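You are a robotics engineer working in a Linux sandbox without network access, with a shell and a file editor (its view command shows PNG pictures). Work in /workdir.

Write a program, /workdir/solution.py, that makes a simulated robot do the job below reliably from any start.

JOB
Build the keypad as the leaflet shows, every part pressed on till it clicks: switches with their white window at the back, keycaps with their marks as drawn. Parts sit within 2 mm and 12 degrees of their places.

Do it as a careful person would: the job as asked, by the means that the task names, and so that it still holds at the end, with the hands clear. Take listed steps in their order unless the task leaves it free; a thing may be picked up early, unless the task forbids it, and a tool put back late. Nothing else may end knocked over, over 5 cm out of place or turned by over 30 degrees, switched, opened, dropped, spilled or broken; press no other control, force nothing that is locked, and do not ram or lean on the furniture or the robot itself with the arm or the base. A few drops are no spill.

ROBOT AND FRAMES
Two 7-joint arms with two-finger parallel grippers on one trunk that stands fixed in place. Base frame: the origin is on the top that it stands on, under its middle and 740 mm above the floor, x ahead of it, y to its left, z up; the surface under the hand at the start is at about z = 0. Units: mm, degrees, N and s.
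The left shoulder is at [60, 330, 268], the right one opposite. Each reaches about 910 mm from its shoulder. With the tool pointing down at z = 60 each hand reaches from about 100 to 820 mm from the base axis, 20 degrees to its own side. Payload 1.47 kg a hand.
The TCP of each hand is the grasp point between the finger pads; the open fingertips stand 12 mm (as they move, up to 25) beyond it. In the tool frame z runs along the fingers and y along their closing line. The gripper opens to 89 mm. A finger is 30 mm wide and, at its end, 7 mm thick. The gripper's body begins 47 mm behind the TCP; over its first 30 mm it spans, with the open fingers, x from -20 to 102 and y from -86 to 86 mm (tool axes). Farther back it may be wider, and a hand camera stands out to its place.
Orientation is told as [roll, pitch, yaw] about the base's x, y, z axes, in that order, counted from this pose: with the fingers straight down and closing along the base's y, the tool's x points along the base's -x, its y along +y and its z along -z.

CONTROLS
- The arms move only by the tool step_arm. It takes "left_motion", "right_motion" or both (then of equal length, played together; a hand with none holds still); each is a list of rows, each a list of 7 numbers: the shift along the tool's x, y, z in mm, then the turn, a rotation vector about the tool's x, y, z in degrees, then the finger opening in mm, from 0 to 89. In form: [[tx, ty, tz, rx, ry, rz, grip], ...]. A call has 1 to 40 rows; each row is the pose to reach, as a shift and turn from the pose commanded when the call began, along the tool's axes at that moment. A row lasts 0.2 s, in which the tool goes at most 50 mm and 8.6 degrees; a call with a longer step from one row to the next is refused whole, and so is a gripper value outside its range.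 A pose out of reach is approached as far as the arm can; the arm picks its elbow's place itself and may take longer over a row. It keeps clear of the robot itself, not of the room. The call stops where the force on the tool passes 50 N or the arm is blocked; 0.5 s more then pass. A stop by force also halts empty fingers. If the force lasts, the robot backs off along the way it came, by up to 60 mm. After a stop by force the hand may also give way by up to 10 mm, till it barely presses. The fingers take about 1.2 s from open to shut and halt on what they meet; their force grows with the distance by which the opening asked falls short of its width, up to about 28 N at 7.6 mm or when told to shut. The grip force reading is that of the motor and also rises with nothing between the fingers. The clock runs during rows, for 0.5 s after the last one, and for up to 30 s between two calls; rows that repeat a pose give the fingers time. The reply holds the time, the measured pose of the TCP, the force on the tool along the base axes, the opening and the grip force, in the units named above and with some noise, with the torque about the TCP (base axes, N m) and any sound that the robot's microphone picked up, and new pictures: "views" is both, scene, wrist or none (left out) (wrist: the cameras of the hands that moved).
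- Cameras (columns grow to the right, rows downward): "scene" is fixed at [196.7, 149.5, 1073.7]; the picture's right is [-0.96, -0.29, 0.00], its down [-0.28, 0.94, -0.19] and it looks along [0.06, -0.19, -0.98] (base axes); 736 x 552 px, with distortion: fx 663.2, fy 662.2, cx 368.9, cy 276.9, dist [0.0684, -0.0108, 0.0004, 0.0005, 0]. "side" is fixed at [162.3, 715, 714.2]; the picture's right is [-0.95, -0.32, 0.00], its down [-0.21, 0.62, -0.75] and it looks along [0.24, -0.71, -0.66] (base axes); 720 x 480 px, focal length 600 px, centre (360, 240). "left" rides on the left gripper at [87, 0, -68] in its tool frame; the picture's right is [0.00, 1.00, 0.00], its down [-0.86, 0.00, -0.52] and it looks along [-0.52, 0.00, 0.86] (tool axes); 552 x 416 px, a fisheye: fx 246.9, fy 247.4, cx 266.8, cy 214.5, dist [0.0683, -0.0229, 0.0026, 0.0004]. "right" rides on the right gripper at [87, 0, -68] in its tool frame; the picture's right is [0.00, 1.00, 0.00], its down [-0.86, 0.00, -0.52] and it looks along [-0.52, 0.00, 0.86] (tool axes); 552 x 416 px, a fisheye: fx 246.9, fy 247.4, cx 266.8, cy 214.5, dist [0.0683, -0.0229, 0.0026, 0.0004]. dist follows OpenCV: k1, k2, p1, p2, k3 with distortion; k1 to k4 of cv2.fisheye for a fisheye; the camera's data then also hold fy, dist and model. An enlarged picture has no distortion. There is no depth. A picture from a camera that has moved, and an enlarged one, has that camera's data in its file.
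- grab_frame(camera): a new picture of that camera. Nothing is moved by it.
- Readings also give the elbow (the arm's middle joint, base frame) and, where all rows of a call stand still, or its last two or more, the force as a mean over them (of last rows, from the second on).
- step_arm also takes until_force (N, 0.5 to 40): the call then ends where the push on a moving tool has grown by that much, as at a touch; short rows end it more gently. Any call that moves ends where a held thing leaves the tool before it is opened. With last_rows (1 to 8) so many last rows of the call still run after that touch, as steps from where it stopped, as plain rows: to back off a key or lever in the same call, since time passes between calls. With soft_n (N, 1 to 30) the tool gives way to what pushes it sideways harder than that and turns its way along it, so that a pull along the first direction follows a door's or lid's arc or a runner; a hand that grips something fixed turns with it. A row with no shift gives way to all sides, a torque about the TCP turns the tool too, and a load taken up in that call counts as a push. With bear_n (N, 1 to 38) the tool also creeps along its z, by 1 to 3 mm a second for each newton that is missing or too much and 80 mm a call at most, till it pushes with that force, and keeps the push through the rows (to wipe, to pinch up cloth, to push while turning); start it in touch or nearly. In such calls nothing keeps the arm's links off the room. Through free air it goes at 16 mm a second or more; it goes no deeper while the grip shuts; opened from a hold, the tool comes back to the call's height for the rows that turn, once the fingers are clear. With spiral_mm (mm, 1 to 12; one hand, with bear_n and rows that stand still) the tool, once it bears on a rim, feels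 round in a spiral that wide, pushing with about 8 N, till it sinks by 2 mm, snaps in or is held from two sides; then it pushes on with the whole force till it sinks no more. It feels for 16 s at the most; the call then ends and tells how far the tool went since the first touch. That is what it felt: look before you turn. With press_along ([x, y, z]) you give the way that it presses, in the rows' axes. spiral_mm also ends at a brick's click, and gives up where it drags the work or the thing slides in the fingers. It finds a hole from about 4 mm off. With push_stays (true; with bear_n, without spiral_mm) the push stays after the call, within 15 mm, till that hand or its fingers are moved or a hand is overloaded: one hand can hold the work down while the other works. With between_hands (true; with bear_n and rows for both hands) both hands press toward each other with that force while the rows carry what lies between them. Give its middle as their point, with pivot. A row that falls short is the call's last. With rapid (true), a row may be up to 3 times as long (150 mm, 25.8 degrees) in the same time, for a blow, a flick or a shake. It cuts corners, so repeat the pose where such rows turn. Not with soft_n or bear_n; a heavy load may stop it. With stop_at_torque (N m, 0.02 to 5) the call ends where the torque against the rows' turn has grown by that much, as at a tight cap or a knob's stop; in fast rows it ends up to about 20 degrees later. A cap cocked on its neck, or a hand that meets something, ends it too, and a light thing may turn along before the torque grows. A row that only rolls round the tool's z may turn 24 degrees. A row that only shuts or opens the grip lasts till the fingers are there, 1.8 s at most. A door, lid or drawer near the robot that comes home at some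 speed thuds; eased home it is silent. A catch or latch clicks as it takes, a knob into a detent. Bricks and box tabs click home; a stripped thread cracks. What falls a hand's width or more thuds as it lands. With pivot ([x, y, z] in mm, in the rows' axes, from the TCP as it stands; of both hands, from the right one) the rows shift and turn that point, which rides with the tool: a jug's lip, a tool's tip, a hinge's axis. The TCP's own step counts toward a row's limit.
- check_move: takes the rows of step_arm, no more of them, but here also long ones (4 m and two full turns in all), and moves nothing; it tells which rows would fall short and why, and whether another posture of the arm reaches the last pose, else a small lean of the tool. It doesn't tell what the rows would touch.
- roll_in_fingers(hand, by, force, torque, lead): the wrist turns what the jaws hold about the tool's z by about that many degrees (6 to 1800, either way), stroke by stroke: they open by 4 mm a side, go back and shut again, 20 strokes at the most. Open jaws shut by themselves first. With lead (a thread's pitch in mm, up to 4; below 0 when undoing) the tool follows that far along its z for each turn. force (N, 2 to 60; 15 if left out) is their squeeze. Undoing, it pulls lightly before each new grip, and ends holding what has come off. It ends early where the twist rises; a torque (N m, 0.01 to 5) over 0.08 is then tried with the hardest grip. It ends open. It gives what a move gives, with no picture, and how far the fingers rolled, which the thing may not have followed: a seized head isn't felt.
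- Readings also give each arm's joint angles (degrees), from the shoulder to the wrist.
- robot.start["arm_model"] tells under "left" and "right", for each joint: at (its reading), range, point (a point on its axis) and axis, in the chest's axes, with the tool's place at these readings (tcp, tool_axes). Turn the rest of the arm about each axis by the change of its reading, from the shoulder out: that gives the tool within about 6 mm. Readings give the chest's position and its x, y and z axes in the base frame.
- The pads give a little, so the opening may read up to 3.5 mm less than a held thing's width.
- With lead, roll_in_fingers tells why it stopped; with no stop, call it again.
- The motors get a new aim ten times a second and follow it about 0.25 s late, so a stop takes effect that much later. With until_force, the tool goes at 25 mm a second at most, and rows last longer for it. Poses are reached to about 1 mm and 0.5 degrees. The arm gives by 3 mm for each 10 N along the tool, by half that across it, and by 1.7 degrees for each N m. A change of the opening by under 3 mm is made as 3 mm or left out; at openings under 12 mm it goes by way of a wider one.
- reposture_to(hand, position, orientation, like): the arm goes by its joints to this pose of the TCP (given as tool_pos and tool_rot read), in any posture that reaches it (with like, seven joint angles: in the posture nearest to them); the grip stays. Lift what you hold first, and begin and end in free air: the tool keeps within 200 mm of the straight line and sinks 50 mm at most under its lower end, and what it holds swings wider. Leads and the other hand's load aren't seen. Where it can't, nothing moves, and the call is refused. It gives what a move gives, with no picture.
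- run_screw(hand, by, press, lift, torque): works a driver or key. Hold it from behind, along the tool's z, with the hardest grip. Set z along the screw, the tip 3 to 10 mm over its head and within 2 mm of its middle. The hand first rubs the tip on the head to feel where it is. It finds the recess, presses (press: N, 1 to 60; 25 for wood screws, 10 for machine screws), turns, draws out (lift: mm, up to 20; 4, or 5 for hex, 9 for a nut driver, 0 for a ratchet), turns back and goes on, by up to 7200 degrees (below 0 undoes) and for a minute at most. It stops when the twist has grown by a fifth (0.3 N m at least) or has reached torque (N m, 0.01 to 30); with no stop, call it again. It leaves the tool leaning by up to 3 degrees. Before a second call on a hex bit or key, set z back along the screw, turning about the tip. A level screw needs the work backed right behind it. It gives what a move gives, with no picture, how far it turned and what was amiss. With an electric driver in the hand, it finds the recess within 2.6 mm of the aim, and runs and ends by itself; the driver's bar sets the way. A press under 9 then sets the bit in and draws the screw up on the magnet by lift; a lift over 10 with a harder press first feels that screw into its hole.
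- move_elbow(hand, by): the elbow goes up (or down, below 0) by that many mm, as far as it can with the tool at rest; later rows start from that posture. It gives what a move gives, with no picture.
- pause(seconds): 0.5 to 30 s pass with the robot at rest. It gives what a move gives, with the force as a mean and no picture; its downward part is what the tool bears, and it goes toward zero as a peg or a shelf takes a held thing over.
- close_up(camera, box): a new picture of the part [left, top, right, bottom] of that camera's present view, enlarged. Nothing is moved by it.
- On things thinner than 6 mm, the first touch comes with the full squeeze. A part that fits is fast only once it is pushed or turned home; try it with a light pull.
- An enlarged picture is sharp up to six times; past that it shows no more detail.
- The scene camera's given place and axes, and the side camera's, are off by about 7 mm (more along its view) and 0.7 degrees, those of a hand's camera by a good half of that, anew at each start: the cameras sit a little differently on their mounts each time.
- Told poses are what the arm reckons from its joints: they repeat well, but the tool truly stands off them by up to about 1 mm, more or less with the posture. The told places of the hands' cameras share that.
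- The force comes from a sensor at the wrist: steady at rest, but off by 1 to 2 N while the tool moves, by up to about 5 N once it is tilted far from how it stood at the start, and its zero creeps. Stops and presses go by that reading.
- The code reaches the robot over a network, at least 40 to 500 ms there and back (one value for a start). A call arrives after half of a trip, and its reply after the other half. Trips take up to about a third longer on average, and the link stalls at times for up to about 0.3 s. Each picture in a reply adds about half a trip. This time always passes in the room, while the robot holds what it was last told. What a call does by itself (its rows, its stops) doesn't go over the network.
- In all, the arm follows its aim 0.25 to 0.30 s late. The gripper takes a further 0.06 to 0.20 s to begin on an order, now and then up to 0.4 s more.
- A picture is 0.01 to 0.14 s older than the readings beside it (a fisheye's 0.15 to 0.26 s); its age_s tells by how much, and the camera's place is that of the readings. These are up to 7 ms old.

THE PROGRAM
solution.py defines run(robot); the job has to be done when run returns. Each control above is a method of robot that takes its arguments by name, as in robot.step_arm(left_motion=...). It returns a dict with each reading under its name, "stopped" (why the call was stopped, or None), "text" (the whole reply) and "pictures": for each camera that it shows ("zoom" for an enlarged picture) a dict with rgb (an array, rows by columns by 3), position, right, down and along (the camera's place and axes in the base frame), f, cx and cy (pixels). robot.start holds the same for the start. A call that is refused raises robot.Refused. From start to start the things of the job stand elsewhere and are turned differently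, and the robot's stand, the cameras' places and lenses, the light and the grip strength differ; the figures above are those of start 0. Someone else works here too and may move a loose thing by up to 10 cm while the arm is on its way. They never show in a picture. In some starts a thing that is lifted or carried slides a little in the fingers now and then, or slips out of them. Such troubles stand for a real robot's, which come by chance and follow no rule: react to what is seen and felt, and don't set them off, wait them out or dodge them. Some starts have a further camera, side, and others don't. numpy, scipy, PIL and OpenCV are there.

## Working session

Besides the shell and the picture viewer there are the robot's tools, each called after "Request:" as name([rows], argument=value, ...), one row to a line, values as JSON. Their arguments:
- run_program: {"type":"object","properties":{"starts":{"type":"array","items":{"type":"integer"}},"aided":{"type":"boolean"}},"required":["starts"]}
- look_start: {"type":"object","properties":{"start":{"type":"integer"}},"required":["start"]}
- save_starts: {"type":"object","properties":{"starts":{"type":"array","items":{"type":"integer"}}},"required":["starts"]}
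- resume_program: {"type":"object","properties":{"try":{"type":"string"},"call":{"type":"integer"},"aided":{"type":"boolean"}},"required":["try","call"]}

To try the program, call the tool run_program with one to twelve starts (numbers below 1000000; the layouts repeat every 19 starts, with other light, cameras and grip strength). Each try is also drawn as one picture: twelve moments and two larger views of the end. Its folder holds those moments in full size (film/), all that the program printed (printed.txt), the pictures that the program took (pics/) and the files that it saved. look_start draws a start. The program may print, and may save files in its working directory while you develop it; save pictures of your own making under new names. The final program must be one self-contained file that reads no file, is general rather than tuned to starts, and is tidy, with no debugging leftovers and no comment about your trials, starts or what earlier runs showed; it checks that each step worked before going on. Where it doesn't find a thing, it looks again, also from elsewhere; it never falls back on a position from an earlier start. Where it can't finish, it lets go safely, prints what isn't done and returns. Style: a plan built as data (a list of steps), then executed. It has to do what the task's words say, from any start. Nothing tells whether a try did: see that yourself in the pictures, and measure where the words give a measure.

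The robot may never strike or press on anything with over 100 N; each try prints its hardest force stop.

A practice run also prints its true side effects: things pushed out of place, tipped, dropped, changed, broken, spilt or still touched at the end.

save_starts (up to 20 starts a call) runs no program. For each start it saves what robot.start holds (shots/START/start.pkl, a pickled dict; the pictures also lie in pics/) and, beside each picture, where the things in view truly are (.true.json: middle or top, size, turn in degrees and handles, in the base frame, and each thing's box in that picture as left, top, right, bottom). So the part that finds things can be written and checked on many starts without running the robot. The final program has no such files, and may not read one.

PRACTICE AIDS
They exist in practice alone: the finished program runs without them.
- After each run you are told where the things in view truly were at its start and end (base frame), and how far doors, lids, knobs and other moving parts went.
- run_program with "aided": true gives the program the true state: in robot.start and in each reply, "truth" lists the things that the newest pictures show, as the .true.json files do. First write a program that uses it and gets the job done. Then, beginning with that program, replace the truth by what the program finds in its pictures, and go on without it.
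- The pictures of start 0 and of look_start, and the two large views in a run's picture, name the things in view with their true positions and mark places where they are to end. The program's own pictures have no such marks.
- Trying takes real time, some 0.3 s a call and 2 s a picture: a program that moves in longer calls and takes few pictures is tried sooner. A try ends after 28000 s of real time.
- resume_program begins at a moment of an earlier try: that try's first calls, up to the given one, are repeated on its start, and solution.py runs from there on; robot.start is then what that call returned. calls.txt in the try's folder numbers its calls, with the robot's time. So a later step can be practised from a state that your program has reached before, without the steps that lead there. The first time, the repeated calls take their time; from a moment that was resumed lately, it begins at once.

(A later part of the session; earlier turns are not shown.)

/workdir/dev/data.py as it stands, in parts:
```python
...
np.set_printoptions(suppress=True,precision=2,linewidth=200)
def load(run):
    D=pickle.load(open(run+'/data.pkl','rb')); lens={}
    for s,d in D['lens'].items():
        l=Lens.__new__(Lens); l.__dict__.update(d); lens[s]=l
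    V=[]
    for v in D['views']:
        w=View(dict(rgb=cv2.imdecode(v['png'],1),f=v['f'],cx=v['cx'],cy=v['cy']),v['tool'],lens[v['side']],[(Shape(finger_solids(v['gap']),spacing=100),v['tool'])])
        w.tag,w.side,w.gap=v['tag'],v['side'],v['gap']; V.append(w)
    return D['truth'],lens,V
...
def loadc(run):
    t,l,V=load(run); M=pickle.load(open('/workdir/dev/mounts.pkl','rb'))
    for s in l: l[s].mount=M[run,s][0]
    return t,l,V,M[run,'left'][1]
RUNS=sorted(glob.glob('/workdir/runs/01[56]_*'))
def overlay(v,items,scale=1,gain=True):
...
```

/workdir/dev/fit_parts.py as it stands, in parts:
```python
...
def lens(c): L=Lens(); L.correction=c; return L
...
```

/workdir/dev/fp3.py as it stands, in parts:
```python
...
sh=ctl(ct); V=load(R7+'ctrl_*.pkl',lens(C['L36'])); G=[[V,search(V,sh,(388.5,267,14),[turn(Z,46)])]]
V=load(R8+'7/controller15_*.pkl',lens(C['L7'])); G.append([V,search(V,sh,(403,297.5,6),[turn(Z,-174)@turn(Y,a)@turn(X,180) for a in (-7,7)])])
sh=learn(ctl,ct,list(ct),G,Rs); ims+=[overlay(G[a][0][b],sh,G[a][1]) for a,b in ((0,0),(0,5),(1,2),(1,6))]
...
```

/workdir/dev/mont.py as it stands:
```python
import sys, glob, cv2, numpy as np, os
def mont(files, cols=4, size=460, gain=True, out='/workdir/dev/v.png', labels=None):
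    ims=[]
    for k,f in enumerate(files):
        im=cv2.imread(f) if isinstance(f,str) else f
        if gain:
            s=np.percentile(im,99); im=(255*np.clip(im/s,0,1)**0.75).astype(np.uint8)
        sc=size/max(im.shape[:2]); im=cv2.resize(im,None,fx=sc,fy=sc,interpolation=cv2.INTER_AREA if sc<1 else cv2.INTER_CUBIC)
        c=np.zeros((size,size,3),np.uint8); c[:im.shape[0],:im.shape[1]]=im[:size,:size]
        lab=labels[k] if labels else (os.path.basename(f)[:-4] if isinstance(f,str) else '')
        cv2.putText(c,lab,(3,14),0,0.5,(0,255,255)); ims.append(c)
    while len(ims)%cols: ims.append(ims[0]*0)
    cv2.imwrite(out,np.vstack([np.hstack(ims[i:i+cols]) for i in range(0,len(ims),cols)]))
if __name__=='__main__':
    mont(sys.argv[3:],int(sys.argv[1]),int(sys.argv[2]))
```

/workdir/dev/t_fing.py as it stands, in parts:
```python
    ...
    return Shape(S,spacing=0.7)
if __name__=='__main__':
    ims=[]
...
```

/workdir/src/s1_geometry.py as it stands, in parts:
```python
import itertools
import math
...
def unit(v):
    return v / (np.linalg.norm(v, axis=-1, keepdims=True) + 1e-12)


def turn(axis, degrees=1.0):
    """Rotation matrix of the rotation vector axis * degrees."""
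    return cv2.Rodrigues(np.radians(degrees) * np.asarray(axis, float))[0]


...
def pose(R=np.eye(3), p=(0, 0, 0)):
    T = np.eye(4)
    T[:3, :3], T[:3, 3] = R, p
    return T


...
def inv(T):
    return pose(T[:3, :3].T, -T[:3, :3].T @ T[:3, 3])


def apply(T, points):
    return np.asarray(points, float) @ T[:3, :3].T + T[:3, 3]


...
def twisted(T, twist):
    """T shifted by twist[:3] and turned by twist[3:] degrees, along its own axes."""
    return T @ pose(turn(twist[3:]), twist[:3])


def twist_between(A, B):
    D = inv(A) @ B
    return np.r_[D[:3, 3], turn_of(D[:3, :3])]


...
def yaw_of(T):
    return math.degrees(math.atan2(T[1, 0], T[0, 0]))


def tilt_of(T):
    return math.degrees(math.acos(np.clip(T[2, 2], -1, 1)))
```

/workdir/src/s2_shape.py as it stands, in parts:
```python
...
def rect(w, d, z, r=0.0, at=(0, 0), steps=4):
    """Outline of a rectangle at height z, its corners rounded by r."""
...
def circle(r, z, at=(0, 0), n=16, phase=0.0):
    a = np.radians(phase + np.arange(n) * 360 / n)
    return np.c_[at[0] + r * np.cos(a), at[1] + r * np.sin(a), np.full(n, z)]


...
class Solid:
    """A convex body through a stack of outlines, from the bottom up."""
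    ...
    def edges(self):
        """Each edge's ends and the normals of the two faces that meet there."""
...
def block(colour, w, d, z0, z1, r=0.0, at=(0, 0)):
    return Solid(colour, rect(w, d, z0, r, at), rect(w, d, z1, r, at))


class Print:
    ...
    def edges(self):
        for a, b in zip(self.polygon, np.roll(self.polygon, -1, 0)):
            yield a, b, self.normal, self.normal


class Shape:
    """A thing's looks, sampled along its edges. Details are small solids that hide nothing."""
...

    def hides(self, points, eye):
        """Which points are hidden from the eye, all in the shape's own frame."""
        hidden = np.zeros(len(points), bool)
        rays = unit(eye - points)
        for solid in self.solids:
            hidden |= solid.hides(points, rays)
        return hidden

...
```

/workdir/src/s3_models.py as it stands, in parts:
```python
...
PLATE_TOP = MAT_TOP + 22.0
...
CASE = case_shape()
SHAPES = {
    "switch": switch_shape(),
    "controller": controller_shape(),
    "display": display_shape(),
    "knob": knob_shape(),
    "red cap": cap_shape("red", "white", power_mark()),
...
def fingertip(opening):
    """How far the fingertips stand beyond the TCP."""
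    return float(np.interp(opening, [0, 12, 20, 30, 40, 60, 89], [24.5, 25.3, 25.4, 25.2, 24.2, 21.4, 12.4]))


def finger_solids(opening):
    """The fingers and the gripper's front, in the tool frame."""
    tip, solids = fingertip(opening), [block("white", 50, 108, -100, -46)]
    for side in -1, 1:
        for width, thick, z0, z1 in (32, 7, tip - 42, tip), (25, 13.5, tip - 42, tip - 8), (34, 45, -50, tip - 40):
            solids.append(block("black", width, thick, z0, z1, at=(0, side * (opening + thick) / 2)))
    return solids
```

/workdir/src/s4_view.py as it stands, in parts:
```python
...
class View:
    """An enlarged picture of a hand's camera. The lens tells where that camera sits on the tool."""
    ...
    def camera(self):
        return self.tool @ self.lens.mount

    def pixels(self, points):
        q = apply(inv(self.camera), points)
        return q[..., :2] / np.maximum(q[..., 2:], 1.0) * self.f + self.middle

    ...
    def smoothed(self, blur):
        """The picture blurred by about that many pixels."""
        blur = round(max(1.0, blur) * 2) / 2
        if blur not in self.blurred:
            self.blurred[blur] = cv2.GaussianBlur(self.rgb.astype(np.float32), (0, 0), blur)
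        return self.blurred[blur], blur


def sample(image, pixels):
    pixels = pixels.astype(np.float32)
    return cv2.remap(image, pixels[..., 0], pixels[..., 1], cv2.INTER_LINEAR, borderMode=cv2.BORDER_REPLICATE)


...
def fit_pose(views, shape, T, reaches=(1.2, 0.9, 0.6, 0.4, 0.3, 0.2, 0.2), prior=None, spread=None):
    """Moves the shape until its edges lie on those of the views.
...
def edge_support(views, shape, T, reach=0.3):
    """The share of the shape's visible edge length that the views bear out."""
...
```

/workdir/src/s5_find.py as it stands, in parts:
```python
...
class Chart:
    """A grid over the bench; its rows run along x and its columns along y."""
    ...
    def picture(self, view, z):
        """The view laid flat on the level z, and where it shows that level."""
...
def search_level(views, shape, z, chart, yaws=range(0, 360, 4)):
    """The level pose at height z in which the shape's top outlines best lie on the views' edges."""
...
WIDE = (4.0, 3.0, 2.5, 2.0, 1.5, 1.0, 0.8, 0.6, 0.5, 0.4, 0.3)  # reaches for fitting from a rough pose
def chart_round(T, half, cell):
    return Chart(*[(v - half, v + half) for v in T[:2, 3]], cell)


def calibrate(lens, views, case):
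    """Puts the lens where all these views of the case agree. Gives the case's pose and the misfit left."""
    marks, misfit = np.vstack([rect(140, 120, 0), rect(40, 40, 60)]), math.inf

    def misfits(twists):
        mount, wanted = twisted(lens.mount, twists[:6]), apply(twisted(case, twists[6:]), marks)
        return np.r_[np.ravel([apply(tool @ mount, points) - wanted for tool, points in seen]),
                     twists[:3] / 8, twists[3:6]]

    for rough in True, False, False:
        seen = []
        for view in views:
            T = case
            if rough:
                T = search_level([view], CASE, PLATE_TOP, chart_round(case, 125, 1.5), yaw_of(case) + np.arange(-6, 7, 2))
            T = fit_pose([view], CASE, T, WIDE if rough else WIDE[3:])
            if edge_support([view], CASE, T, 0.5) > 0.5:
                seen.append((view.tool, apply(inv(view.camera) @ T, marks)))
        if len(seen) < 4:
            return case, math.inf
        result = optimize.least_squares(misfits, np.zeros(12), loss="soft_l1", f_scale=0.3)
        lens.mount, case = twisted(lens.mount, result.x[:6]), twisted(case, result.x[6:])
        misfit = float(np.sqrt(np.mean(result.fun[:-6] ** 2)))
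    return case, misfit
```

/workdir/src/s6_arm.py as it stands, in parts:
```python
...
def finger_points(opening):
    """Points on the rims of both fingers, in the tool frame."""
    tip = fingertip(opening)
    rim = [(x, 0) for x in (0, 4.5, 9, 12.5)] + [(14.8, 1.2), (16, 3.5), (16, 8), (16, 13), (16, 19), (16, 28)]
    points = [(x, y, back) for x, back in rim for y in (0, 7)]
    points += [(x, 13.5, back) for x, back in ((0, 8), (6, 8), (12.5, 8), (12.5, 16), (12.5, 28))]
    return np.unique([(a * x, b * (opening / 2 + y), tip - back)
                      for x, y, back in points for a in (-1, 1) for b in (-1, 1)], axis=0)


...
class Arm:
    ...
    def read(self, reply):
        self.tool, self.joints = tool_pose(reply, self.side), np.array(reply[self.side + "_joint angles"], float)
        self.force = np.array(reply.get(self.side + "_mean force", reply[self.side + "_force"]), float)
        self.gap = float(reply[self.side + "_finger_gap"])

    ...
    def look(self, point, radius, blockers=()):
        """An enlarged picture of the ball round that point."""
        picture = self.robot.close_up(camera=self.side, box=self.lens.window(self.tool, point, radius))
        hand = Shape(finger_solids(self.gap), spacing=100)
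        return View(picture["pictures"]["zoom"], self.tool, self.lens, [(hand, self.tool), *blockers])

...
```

View /workdir/dev/v.png

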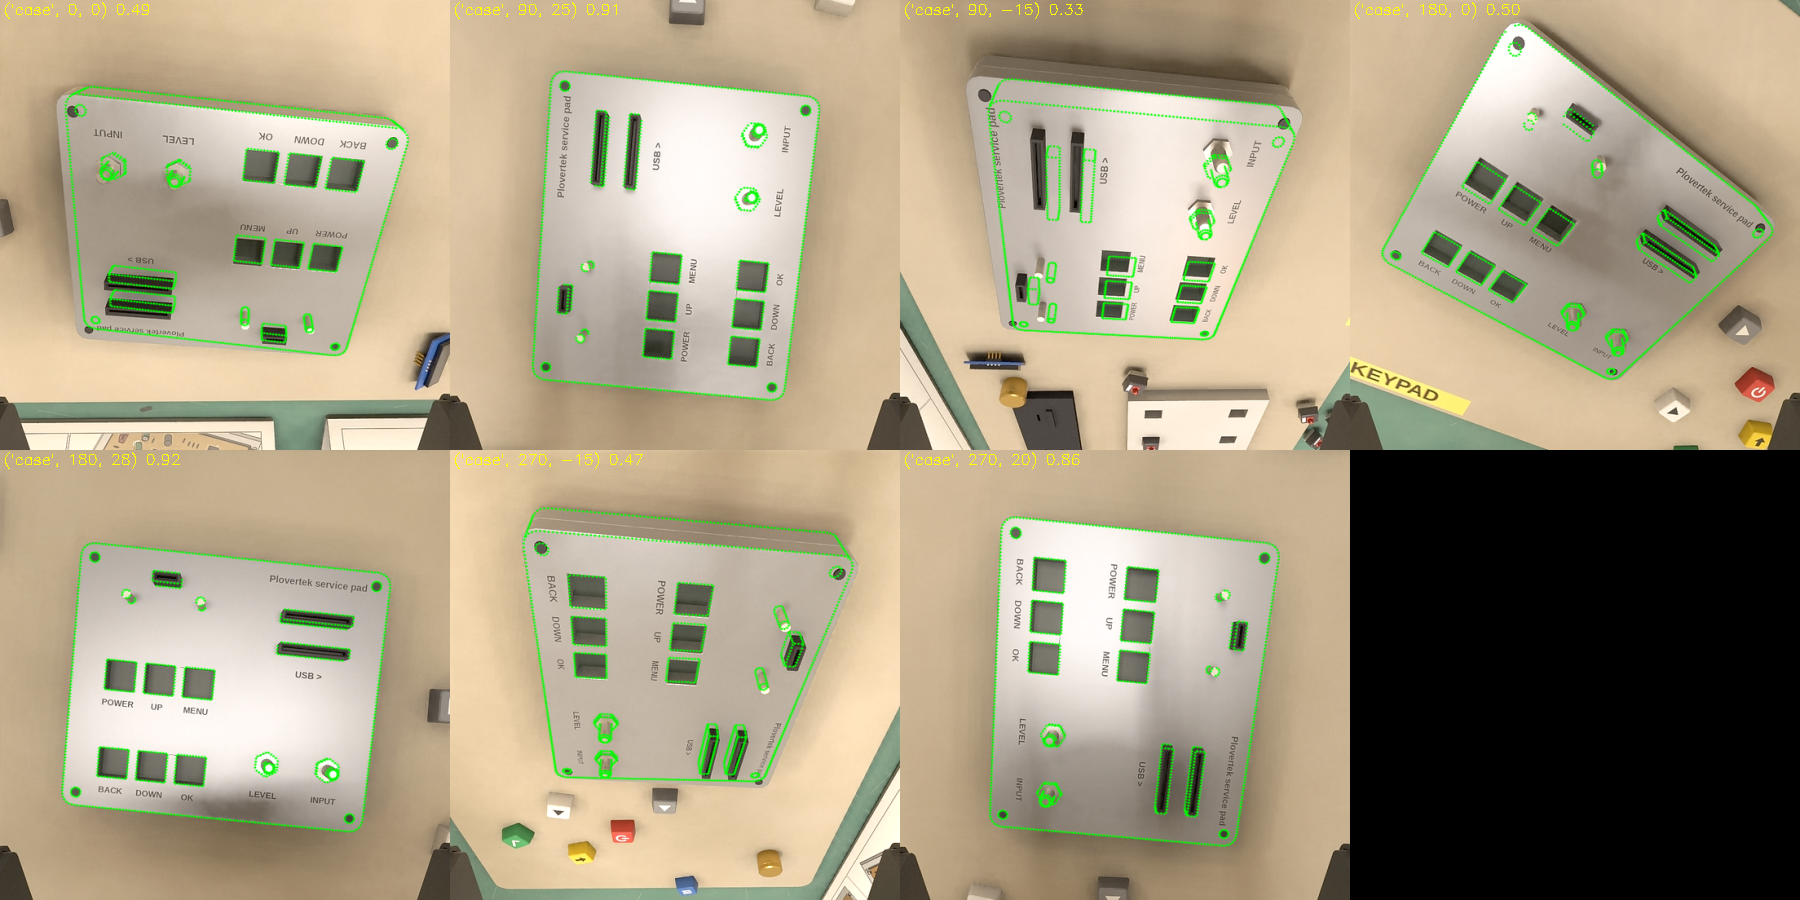

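```bash
cd /workdir/dev && cat > t_fing2.py <<'EOF'
from data import *
def finger_shape(g,W=32,r=5,th=7,pad=1.9,ins=1.2,W2=14,th2=13.5,back=12,L=39,r2=4):
    tip=fingertip(g); S=[]
    for s in (-1,1):
        def slab(w,r,y0,y1,top,bot):
            ring=rect(w,top-bot,0,r,(0,(top+bot)/2))[:,[0,2,1]]
            return Solid('black',*[ring+(0,y,0) for y in sorted((s*(g/2+y0),s*(g/2+y1)),reverse=True)])
        S+=[slab(W,r,pad,th,tip,tip-60),slab(W-2*ins,r2,0,pad,tip-ins,tip-60),slab(W2,0,th,th2,tip-back,tip-60)]
    sh=Shape(S,spacing=1.0); sh.length[sh.points[:,2]<tip-30]=0
    return sh
VS=[]
for r in RUNS:
    t,l,V,C=loadc(r)
    for v in V:
        if v.tag[0]=='fingers' and not(r[-2:]=='59' and v.side=='right'): v.blockers=[]; VS.append(v)
D=dict(W=32,r=5,th=7,pad=1.9,ins=1.2,W2=14,th2=13.5,back=12,r2=4)
def ev(D,fit=False):
    s=0
    for v in VS:
        sh=finger_shape(v.gap,**D)
        if fit: v.T=fit_pose([v],sh,v.tool,(0.8,0.6,0.5,0.4,0.3,0.2,0.2),v.tool,(3,3,3,.15,.15,.5))
        s+=edge_support([v],sh,v.T,0.25)
    return s/len(VS)
for it in range(3):
    b=ev(D,True); print(it,round(b,3),D)
    for k,st in dict(W=.3,r=.7,th=.15,pad=.15,ins=.15,W2=1.5,th2=.3,back=.8,r2=.7).items():
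        for sg in (1,-1):
            while 1:
                E=dict(D); E[k]=round(E[k]+sg*st/(1+it*.5),2); e=ev(E)
                if e>b+1e-4: b,D=e,E
                else: break
print(D,ev(D,True))
for big in (0,1):
    O=np.array([twist_between(v.tool@pose(p=(0,0,fingertip(v.gap))),v.T@pose(p=(0,0,fingertip(v.gap)))) for v in VS if (v.gap>50)==big]); print(big,O.mean(0),O.std(0)); 
    if big: print((O-P).mean(0),(O-P).std(0))
    P=O
print([v.gap for v in VS])
mont([overlay(v,[(finger_shape(v.gap,**D),v.T)],2)[:800,150:950] for v in VS[1:4:2]],2,800,False)
EOF
time python t_fing2.py
```

```text
0 0.666 {'W': 32, 'r': 5, 'th': 7, 'pad': 1.9, 'ins': 1.2, 'W2': 14, 'th2': 13.5, 'back': 12, 'r2': 4}
1 0.772 {'W': 32, 'r': 4.3, 'th': 6.85, 'pad': 1.9, 'ins': 1.2, 'W2': 17.0, 'th2': 13.5, 'back': 12.8, 'r2': 3.3}
2 0.785 {'W': 32, 'r': 4.3, 'th': 6.85, 'pad': 1.9, 'ins': 1.3, 'W2': 17.0, 'th2': 13.5, 'back': 12.27, 'r2': 2.83}
{'W': 32, 'r': 4.3, 'th': 6.85, 'pad': 1.97, 'ins': 1.38, 'W2': 17.0, 'th2': 13.5, 'back': 12.27, 'r2': 2.83} 0.7941203620813311
0 [ 0.61  0.02 -0.73  0.01 -0.01 -0.02] [0.5  0.11 0.61 0.02 0.   0.19]
1 [-0.18  0.07 -0.06  0.01  0.02 -0.03] [0.12 0.09 0.5  0.03 0.01 0.19]
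[-0.8   0.05  0.66  0.    0.02 -0.01] [0.43 0.02 0.53 0.02 0.01 0.03]
[88.8, 16.4, 88.8, 15.5, 88.9, 16.1, 88.9, 16.1, 88.8, 15.9, 88.9, 15.7, 88.9, 16.1, 88.7, 16.4, 88.7, 16.0, 88.8, 15.5, 88.8, 15.5, 88.7, 16.3, 88.7, 15.6, 88.9, 15.6, 88.9, 16.4, 88.8, 15.5, 88.8, 15.5, 88.8, 16.0, 88.8, 16.0]
real	1m31.926s
user	1m31.116s
sys	0m0.225s
```

View /workdir/dev/v.png

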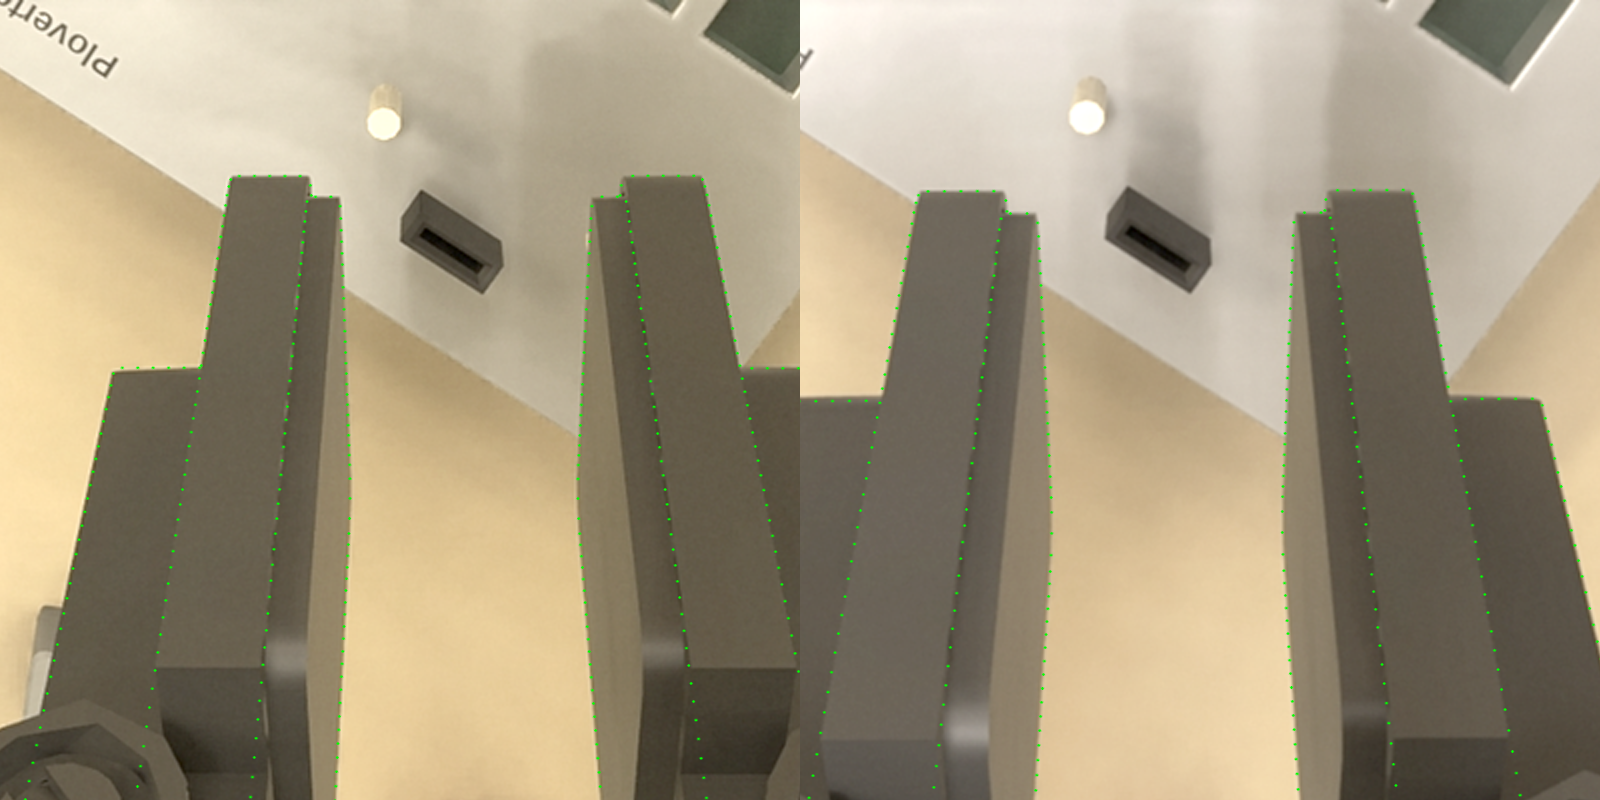

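```bash
cd /workdir && python - <<'EOF'
s=open('/workdir/src/s3_models.py').read()
a=s.index('def finger_solids')
s=s[:a]+'''def finger_solids(opening):
    """Pad, plate and back of each finger, in the tool frame."""
    tip, solids = fingertip(opening), []
    for side, (width, r, inner, outer, short) in itertools.product((-1, 1), (
            (29.0, 2.8, 0, 1.97, 1.38), (31.7, 4.3, 1.97, 6.85, 0), (16.8, 0, 6.85, 13.5, 12.3))):
        ring = rect(width, 60, 0, r, (0, tip - short - 30))[:, [0, 2, 1]]
        faces = sorted(side * (opening / 2 + np.array([inner, outer])), reverse=True)
        solids.append(Solid("black", *[ring + Y * y for y in faces]))
    return solids


def hand_shape(opening):
    """What of its own hand a camera sees. Only the fingers' ends count as edges."""
    knuckles = [block("black", 34, 45, -50, fingertip(opening) - 40, at=(0, s * (opening / 2 + 22))) for s in (-1, 1)]
    shape = Shape(finger_solids(opening), spacing=1.2)
    shape.length[shape.points[:, 2] < fingertip(opening) - 30] = 0
    shape.solids += knuckles + [block("white", 50, 108, -100, -46)]
    return shape
'''
open('/workdir/src/s3_models.py','w').write(s)
s=open('/workdir/src/s6_arm.py').read()
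s=s.replace('''        hand = Shape(finger_solids(self.gap), spacing=100)
        return View(picture["pictures"]["zoom"], self.tool, self.lens, [(hand, self.tool), *blockers])''','''        return View(picture["pictures"]["zoom"], self.tool, self.lens, [(hand_shape(self.gap), self.tool), *blockers])''')
s=s.replace('''    points += [(x, 13.5, back) for x, back in ((0, 8), (6, 8), (12.5, 8), (12.5, 16), (12.5, 28))]''','''    points += [(x, 13.5, back) for x, back in ((0, 12), (4.5, 12), (8.5, 12), (8.5, 20), (8.5, 28))]''')
open('/workdir/src/s6_arm.py','w').write(s)
s=open('/workdir/src/s5_find.py').read()
a=s.index('def calibrate')
s=s[:a]+'''def best_fit(views, shape, starts, reaches, spread):
    """The best supported of the fits from several starting poses, and its support."""
    fits = [fit_pose(views, shape, T, reaches, T, spread) for T in starts]
    supports = [edge_support(views, shape, T, 0.4) for T in fits]
    return fits[int(np.argmax(supports))], max(supports)


def calibrate(lens, finger_view, views, case):
    """Puts the lens where the open fingers and all these views of the case agree.

    Gives the case's pose and the misfit left, in mm."""
    tool, (hand, _) = finger_view.tool, finger_view.blockers[0]
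    starts = [tool @ pose(p=p) for p in itertools.product((-6, 0, 6), repeat=3)]
    T, _ = best_fit([finger_view], hand, starts, WIDE[:7], (9, 9, 9, 0.1, 0.1, 0.1))
    T, support = best_fit([finger_view], hand, [T], WIDE[5:], (9, 9, 9, 0.2, 0.2, 0.5))
    if support < 0.5:
        return case, math.inf
    tips = np.array([(12, y, 8) for y in (-48, 48)])
    tips_seen = apply(inv(finger_view.camera) @ T, tips)
    lens.mount[:3, 3] += (tips - apply(lens.mount, tips_seen)).mean(0)
    marks, seen = np.vstack([rect(140, 120, 0), rect(40, 40, 60)]), []
    for view in views:
        T = search_level([view], CASE, PLATE_TOP, chart_round(case, 125, 1.5), yaw_of(case) + np.arange(-6, 7, 2))
        T = fit_pose([view], CASE, T, WIDE[2:7], T, (9, 9, 1, 0.05, 0.05, 3))
        T = fit_pose([view], CASE, T, WIDE[6:])
        if edge_support([view], CASE, T, 0.5) > 0.6:
            seen.append((view.tool, apply(inv(view.camera) @ T, marks)))
    if len(seen) < 3:
        return case, math.inf

    def misfits(twists):
        mount, wanted = twisted(lens.mount, twists[:6]), apply(twisted(case, twists[6:]), marks)
        return np.r_[np.ravel([apply(tool @ mount, points) - wanted for tool, points in seen]),
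                     8 * (apply(mount, tips_seen) - tips).ravel()]

    result = optimize.least_squares(misfits, np.zeros(12), loss="soft_l1", f_scale=0.5)
    lens.mount = twisted(lens.mount, result.x[:6])
    return twisted(case, result.x[6:]), float(np.sqrt(np.mean(result.fun ** 2)))
'''
open('/workdir/src/s5_find.py','w').write(s)
s=open('/workdir/dev/data.py').read()
s=s.replace("Shape(finger_solids(v['gap']),spacing=100)","HS(round(v['gap']*10)/10)").replace("def load(run):","import functools\nHS=functools.lru_cache(None)(hand_shape)\ndef load(run):")
open('/workdir/dev/data.py','w').write(s)
EOF
cat > dev/t_cal.py <<'EOF'
from data import *
import os
out=pickle.load(open('mounts.pkl','rb')) if len(sys.argv)>1 else {}
for r in RUNS:
    if (r,'left') in out: continue
    t,l,V=load(r); c=[x for x in t if 'case' in x['name']][0]
    S=[v for v in V if v.tag[0]=='survey' and v.tag[2]==10]
    T=search_level(S,CASE,PLATE_TOP,Chart((100,560),(-300,300),2.0))
    for s in l:
        F=[v for v in V if v.tag==('fingers',89) and v.side==s][0]; CV=[v for v in V if v.tag[0]=='case' and v.side==s]
        m0=l[s].mount.copy(); t0=time.time(); C4,e4=calibrate(l[s],F,[v for v in CV if v.tag[1:] in((0,0),(90,25),(180,0),(270,20))],T); m4=l[s].mount; l[s].mount=m0.copy(); t0=time.time()-t0
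        C,e=calibrate(l[s],F,CV,T)
        print(r[-2:],s[0],C[:3,3]-c['centre'],round(yaw_of(C),2),round(tilt_of(C),2),round(e,2),twist_between(m0,l[s].mount),twist_between(m4,l[s].mount),round(t0,1)); out[r,s]=(l[s].mount,C)
pickle.dump(out,open('/workdir/dev/mounts.pkl','wb'))
EOF
cd dev && python t_cal.py
```

```text
57 l [-0.4   0.57  2.96] 145.83 0.05 0.31 [-3.7  -1.35 -7.84  0.52 -0.25  0.1 ] [ 0.01  0.03 -0.05  0.01 -0.   -0.01] 1.0
57 r [0.25 1.35 3.95] 145.74 0.05 0.33 [ 1.53 -1.38  0.22  0.48  0.22  0.27] [-0.14 -0.14  0.14 -0.04  0.09  0.05] 0.9
58 l [0.13 0.18 3.99] -35.92 0.13 0.22 [ 4.44  1.   -1.82 -0.16 -0.34 -0.17] [ 0.02  0.01  0.01  0.01 -0.01  0.01] 0.9
58 r [-0.33  0.15  3.6 ] -36.13 0.06 0.17 [ 0.71 -0.89  2.54  0.37 -0.   -0.28] [ 0.01  0.01 -0.    0.   -0.    0.01] 0.9
59 l [ 0.22 -0.23  4.02] -95.62 0.17 0.13 [-1.    2.27  0.06 -0.16  0.02 -0.25] [-0.01 -0.01  0.01 -0.01  0.   -0.01] 1.0
59 r [ 1.22 -0.32  4.24] -95.91 0.17 0.27 [-0.53 -4.94  9.22 -0.05  0.21  0.39] [-0.1  -0.04  0.05 -0.    0.07  0.01] 1.0
61 l [-0.27  0.71  3.1 ] -174.09 0.02 0.29 [-0.31  1.87 -6.83  0.16  0.26  0.06] [-0.08  0.08 -0.04  0.02  0.05  0.02] 0.9
61 r [0.84 0.19 4.5 ] -173.97 0.13 0.43 [-2.98 -0.79 -1.57 -0.3  -0.39 -0.46] [ 0.04 -0.12  0.13 -0.04 -0.03 -0.01] 0.9
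62 l [-0.07  0.18  3.46] 71.11 0.08 0.17 [ 3.48  0.28  3.56  0.15  0.16 -0.19] [-0.    0.03 -0.01  0.01  0.   -0.01] 1.0
62 r [-0.12  0.31  3.53] 71.03 0.13 0.17 [-1.85 -0.05  8.47  0.45  0.26  0.01] [-0.03  0.02 -0.02  0.01  0.02 -0.01] 1.0
63 l [-0.27 -0.1   3.82] 49.07 0.14 0.27 [ 0.93 -2.03 -1.98  0.72  0.11  0.28] [-0.03 -0.01 -0.    0.    0.02  0.  ] 1.0
63 r [0.51 0.57 3.84] 49.01 0.09 0.27 [ 1.43 -2.86 -0.9   0.28  0.19 -0.03] [-0.06 -0.16  0.08 -0.08  0.04  0.02] 1.0
64 l [0.89 0.38 3.81] 17.41 0.09 0.2 [-0.48 -0.52 -1.27 -0.03 -0.06 -0.01] [-0.01  0.11 -0.03  0.06  0.   -0.01] 1.0
64 r [0.62 0.53 4.03] 17.57 0.14 0.21 [ 0.77  1.98  0.99  0.16 -0.11 -0.14] [ 0.01  0.13 -0.05  0.07 -0.01 -0.  ] 1.0
65 l [-0.08 -0.01  3.77] 100.63 0.11 0.21 [ 0.1  -4.55 -0.79 -0.46  0.06 -0.25] [ 0.03  0.08 -0.01  0.04 -0.01  0.02] 1.0
65 r [-0.02  0.36  3.7 ] 100.62 0.09 0.16 [-0.61  4.28  4.36 -0.08  0.21 -0.5 ] [-0.02  0.02  0.    0.01  0.01  0.01] 1.0
69 l [0.18 0.14 3.7 ] 98.71 0.04 0.23 [1.64 1.99 0.17 0.1  0.46 0.24] [-0.02  0.04 -0.03  0.01  0.01  0.  ] 1.0
69 r [0.28 0.03 3.77] 98.78 0.06 0.19 [ 0.11 -1.3  -7.66 -0.11  0.15  0.16] [-0.02  0.05 -0.04  0.02  0.01  0.01] 0.9
73 l [-0.16  0.57  3.03] 44.25 0.17 0.24 [-0.48 -1.92  1.59  0.28 -0.14  0.15] [-0.01  0.05 -0.01  0.02  0.01 -0.  ] 1.0
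73 r [-0.72 -0.69  2.86] 44.03 0.22 0.25 [-1.17  2.17  5.45  0.23 -0.12  0.06] [ 0.02  0.09 -0.04  0.05 -0.02 -0.02] 1.0
```

```bash
cd /workdir && python - <<'EOF'
s=open('/workdir/src/s2_shape.py').read()
s=s.replace('''    def hides(self, points, eye):
        """Which points are hidden from the eye, all in the shape's own frame."""''','''    @functools.cached_property
    def spots(self):
        """Points strewn evenly over the surface, one to a square mm, with their normals and colours."""
        corners, normals, colours = [], [], []
        for solid in self.solids + self.details:
            for face, normal in zip(solid.faces, solid.normals):
                corners += [face[[0, k, k + 1]] for k in range(1, len(face) - 1)]
                normals += [normal] * (len(face) - 2)
                colours += [solid.colour] * (len(face) - 2)
        a, b, c = np.moveaxis(corners, 1, 0)
        areas = np.cumsum(np.linalg.norm(np.cross(b - a, c - a), axis=1) / 2)
        count = np.arange(int(areas[-1]))
        which = np.searchsorted(areas, count)
        u, v = np.sqrt(count * 0.7548777 % 1)[:, None], (count * 0.5698403 % 1)[:, None]
        points = (1 - u) * a[which] + u * ((1 - v) * b[which] + v * c[which])
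        normals, colours = np.array(normals)[which], np.array(colours, "U8")[which]
        for item in self.prints:
            inside = [cv2.pointPolygonTest(np.float32(item.polygon[:, :2]), p, False) > 0 for p in points[:, :2].tolist()]
            colours[inside & (np.abs(points[:, 2] - item.polygon[0, 2]) < 0.5) & (normals @ item.normal > 0.9)] = item.colour
        return points, normals, colours

    def spots_seen_from(self, eye):
        """Indices of the spots that show from there, and how squarely each faces it."""
        points, normals, _ = self.spots
        facing = (unit(eye - points) * normals).sum(1)
        index = np.flatnonzero(facing > 0.1)
        index = index[~self.hides(points[index], eye)]
        return index, facing[index]

    def hides(self, points, eye):
        """Which points are hidden from the eye, all in the shape's own frame."""''')
open('/workdir/src/s2_shape.py','w').write(s)
s=open('/workdir/src/s1_geometry.py').read().replace('import itertools','import functools\nimport itertools')
open('/workdir/src/s1_geometry.py','w').write(s)
EOF
cd dev && cat > t_col.py <<'EOF'
from data import *
NAME={'key switch':'switch','knurled knob':'knob','controller module':'controller'}
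def kind(t): return NAME.get(t['name'],t['name'].replace('keycap','cap'))
if __name__=='__main__':
  for r in RUNS[:4]:
    t,l,V,C=loadc(r)
    for side in ('left','right'):
        cols=[]
        for v in V:
            if v.side!=side or v.tag[0]=='fingers': continue
            P=apply(C,rect(190,170,-22)); P=P if v.tag[0]!='part' else np.array(t[v.tag[1]]['centre'] if v.tag[1]!='display' else [0,0,0])*(1,1,0)+(0,0,8)+circle(24,0,n=8)
            px=v.pixels(P); px=px[v.inside(px,3)]
            if len(px)>2: cols.append((v.tag[0][0],np.median(sample(v.smoothed(3)[0],px[None])[0],0).round().astype(int).tolist()))
        print(r[-2:],side,' '.join(f'{a}{b[0]},{b[1]},{b[2]}' for a,b in cols[:22]))
EOF
python t_col.py
```

```text
57 left s206,178,127 s168,143,99 c209,182,130 p107,138,100 p104,136,98 p118,152,111 p199,172,123 p185,159,111 p148,125,91 p226,207,168 p197,179,142 p255,241,200 p234,218,181 p207,189,153 p195,178,141 p141,118,80 p199,172,121 p193,168,120 p225,195,139 p216,186,130 p191,163,109
57 right s225,197,154 p255,230,176 p169,142,101 p226,197,151 p182,157,115 p216,189,144 p235,206,160 p229,200,157 p206,179,134 p169,142,102 p168,141,102 p220,192,147 p195,169,127 p190,165,123 p175,150,109 p219,192,146 p152,128,93 p185,161,121 p174,151,113 p201,175,132 p191,166,123 p216,189,143
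58 left s164,141,102 s159,134,96 s164,137,100 p90,113,84 p85,110,81 p87,110,81 p185,157,115 p162,136,94 p146,119,80 p136,112,81 p107,89,64 p134,114,83 p146,122,89 p96,80,57 p154,130,96 p146,124,92 p119,99,70 p135,113,82 p162,135,94 p177,148,103 p170,144,103
58 right s173,152,115 p154,134,99 p124,103,73 p135,113,78 p161,141,106 p179,158,120 p177,156,119 p158,138,104 p130,109,76 p134,112,80 p155,135,101 p155,135,100 p149,129,95 p142,124,91 p129,109,76 p135,114,81 p154,135,100 p165,144,106 p155,136,103 p140,120,86 p126,105,73 p133,114,83
59 left s206,180,136 s190,166,125 c197,171,125 c161,141,103 c197,172,126 c170,148,108 c191,166,123 p189,164,124 p197,171,125 p158,142,123 p196,168,121 p201,175,129 p244,213,160 p90,122,92 p95,127,97 p96,130,100 p231,219,190 p201,185,156 p226,211,180 p105,138,105 p107,142,108 p86,113,85
59 right s205,174,135 s218,186,145 c181,153,114 c175,148,112 c152,128,94 c158,134,100 p140,113,79 p179,152,116 p205,174,134 p211,179,137 p180,151,111 p162,135,96 p146,120,86 p172,145,106 p211,179,138 p194,164,123 p148,122,86 p215,183,142 p147,122,86 p193,163,120 p208,177,136 p185,158,119
61 left s127,114,87 s114,103,80 c118,107,81 c87,78,59 c124,112,84 c106,93,69 c156,142,107 c114,101,75 p68,92,72 p77,102,80 p69,95,74 p139,120,88 p127,108,78 p136,119,89 p139,121,89 p149,132,97 p138,120,87 p154,145,123 p159,152,132 p177,170,152 p182,175,155 p157,146,121
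61 right s130,115,86 c126,108,79 c99,86,64 c82,73,56 c90,79,58 c108,95,71 p105,88,61 p124,109,80 p128,115,87 p132,118,89 p124,109,81 p103,87,62 p102,87,62 p124,111,84 p139,125,94 p127,112,83 p104,88,62 p113,98,73 p119,103,77 p107,92,67 p110,96,71 p98,82,59
```

```bash
cd /workdir/dev && cat > t_lab.py <<'EOF'
from data import *
from t_col import kind
G={}; SAM={}
def add(c,x): SAM.setdefault(c,[]).append(x)
for r in RUNS:
    t,l,V,C=loadc(r); ref={}
    for side in l:
        c=[]
        for v in V:
            if v.side==side and v.tag[0]=='case':
                px=v.pixels(apply(C,np.vstack([rect(180,160,-22),rect(180,0,-22),rect(0,160,-22)]))); px=px[v.inside(px,3)]; c+=list(sample(v.smoothed(2)[0],px[None])[0])
        c=np.array(c); ref[side]=np.exp(np.median(np.log(c/c[:,1:2]),0))*np.median(c[:,1])
    G[r,'ref']=ref
    for k,x in enumerate(t):
        S=[v for v in V if v.tag==('part',k)]
        if x['tilt']>3 or not S: continue
        sh=SHAPES[kind(x)]; R=turn(Z,x['yaw']); T=pose(R,np.array(x['centre'])-R@sh.centre)
        T=fit_pose(S,sh,T,(2,1.5,1.2,.9,.6,.4,.3,.2,.2)); s=edge_support(S,sh,T); G[r,k]=(T,s)
        if s<0.55: print('weak',r[-2:],k,kind(x),round(s,2)); continue
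        for v in S:
            i,fc=sh.spots_seen_from(apply(inv(T),v.camera[:3,3])); i=i[fc>0.35]
            col=sample(v.smoothed(1.5)[0],v.pixels(apply(T,sh.spots[0][i]))[None])[0]/ref[v.side]
            for c in set(sh.spots[2][i]): add(c,col[sh.spots[2][i]==c])
            P=circle(24,0,n=24)+(*T[:2,3],8); px=v.pixels(P); px=px[v.inside(px,3)]; add('bg',sample(v.smoothed(1.5)[0],px[None])[0]/ref[v.side])
    for v in V:
        if v.tag[0]=='survey': add('survey',v.smoothed(1.5)[0][::12,::12].reshape(-1,3)/ref[v.side])
        if v.tag[0]=='case':
            i,fc=CASE.spots_seen_from(apply(inv(C),v.camera[:3,3])); i=i[::40]; i=i[CASE.spots[2][i]=='steel']; px=v.pixels(apply(C,CASE.spots[0][i])); add('case',sample(v.smoothed(1.5)[0],px[None])[0]/ref[v.side])
pickle.dump((G,SAM),open('lab.pkl','wb'))
print(np.percentile([g[1] for k,g in G.items() if k[1]!='ref'],[0,5,25,50,100]))
EOF
time python t_lab.py; cat > t_plot.py <<'EOF'
from data import *
G,SAM=pickle.load(open('lab.pkl','rb'))
def feat(c):
    c=np.log(c+0.07); return np.stack([c[...,0]-c[...,1],c[...,2]-c[...,1],np.log(np.exp(c).mean(-1))],-1)
COL=dict(survey=(90,90,90),bg=(120,160,200),case=(255,255,0),red=(0,0,255),white=(255,255,255),blue=(255,80,0),yellow=(0,255,255),grey=(160,160,160),green=(0,255,0),gold=(0,140,220),purple=(255,0,200),black=(100,50,150),pale=(200,200,255),steel=(200,200,0))
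im=np.zeros((900,1800,3),np.uint8)
for c,col in COL.items():
    if c not in SAM: continue
    f=feat(np.vstack(SAM[c])); print(c,len(f),np.median(f,0),(np.percentile(f,84,0)-np.percentile(f,16,0))/2)
    f=f[np.random.permutation(len(f))[:40000 if c=='survey' else 4000]]
    for (a,b,o) in ((0,1,0),(2,1,900)):
        u=np.clip((f[:,a]+(1.3 if a==0 else 2))*300,0,899).astype(int)+o; w=np.clip((1.5-f[:,b])*300,0,899).astype(int); im[w,u]=col
        cv2.putText(im,c,(int(np.median(u)),int(np.median(w))),0,.6,(255,255,255))
cv2.imwrite('v.png',im)
EOF
python t_plot.py
```

```text
[0.57 0.62 0.7  0.75 0.89]
survey 211600 [-0.07  0.02 -0.09] [0.2  0.06 0.37]
bg 8928 [ 0.   -0.    0.14] [0.04 0.06 0.24]
case 61185 [-0.08  0.19  0.18] [0.03 0.05 0.31]
red 19130 [ 0.93 -0.04 -0.51] [0.17 0.11 0.36]
white 19712 [-0.05  0.11  0.38] [0.04 0.07 0.34]
blue 9672 [-0.44  0.64 -0.35] [0.08 0.08 0.39]
yellow 6963 [ 0.1  -1.21 -0.08] [0.04 0.26 0.37]
grey 13213 [-0.04  0.1  -0.37] [0.03 0.06 0.36]
green 11918 [-0.8  -0.42 -0.56] [0.12 0.09 0.36]
gold 27351 [ 0.18 -0.63 -0.34] [0.05 0.15 0.36]
purple 7285 [ 0.28  0.73 -0.06] [0.12 0.23 0.18]
black 39163 [-0.03  0.11 -0.76] [0.04 0.08 0.34]
pale 2323 [-0.    0.01 -0.34] [0.04 0.09 0.37]
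steel 1471 [-0.03  0.13  0.18] [0.11 0.16 0.34]
real	0m21.992s
user	0m27.318s
sys	0m1.033s
```

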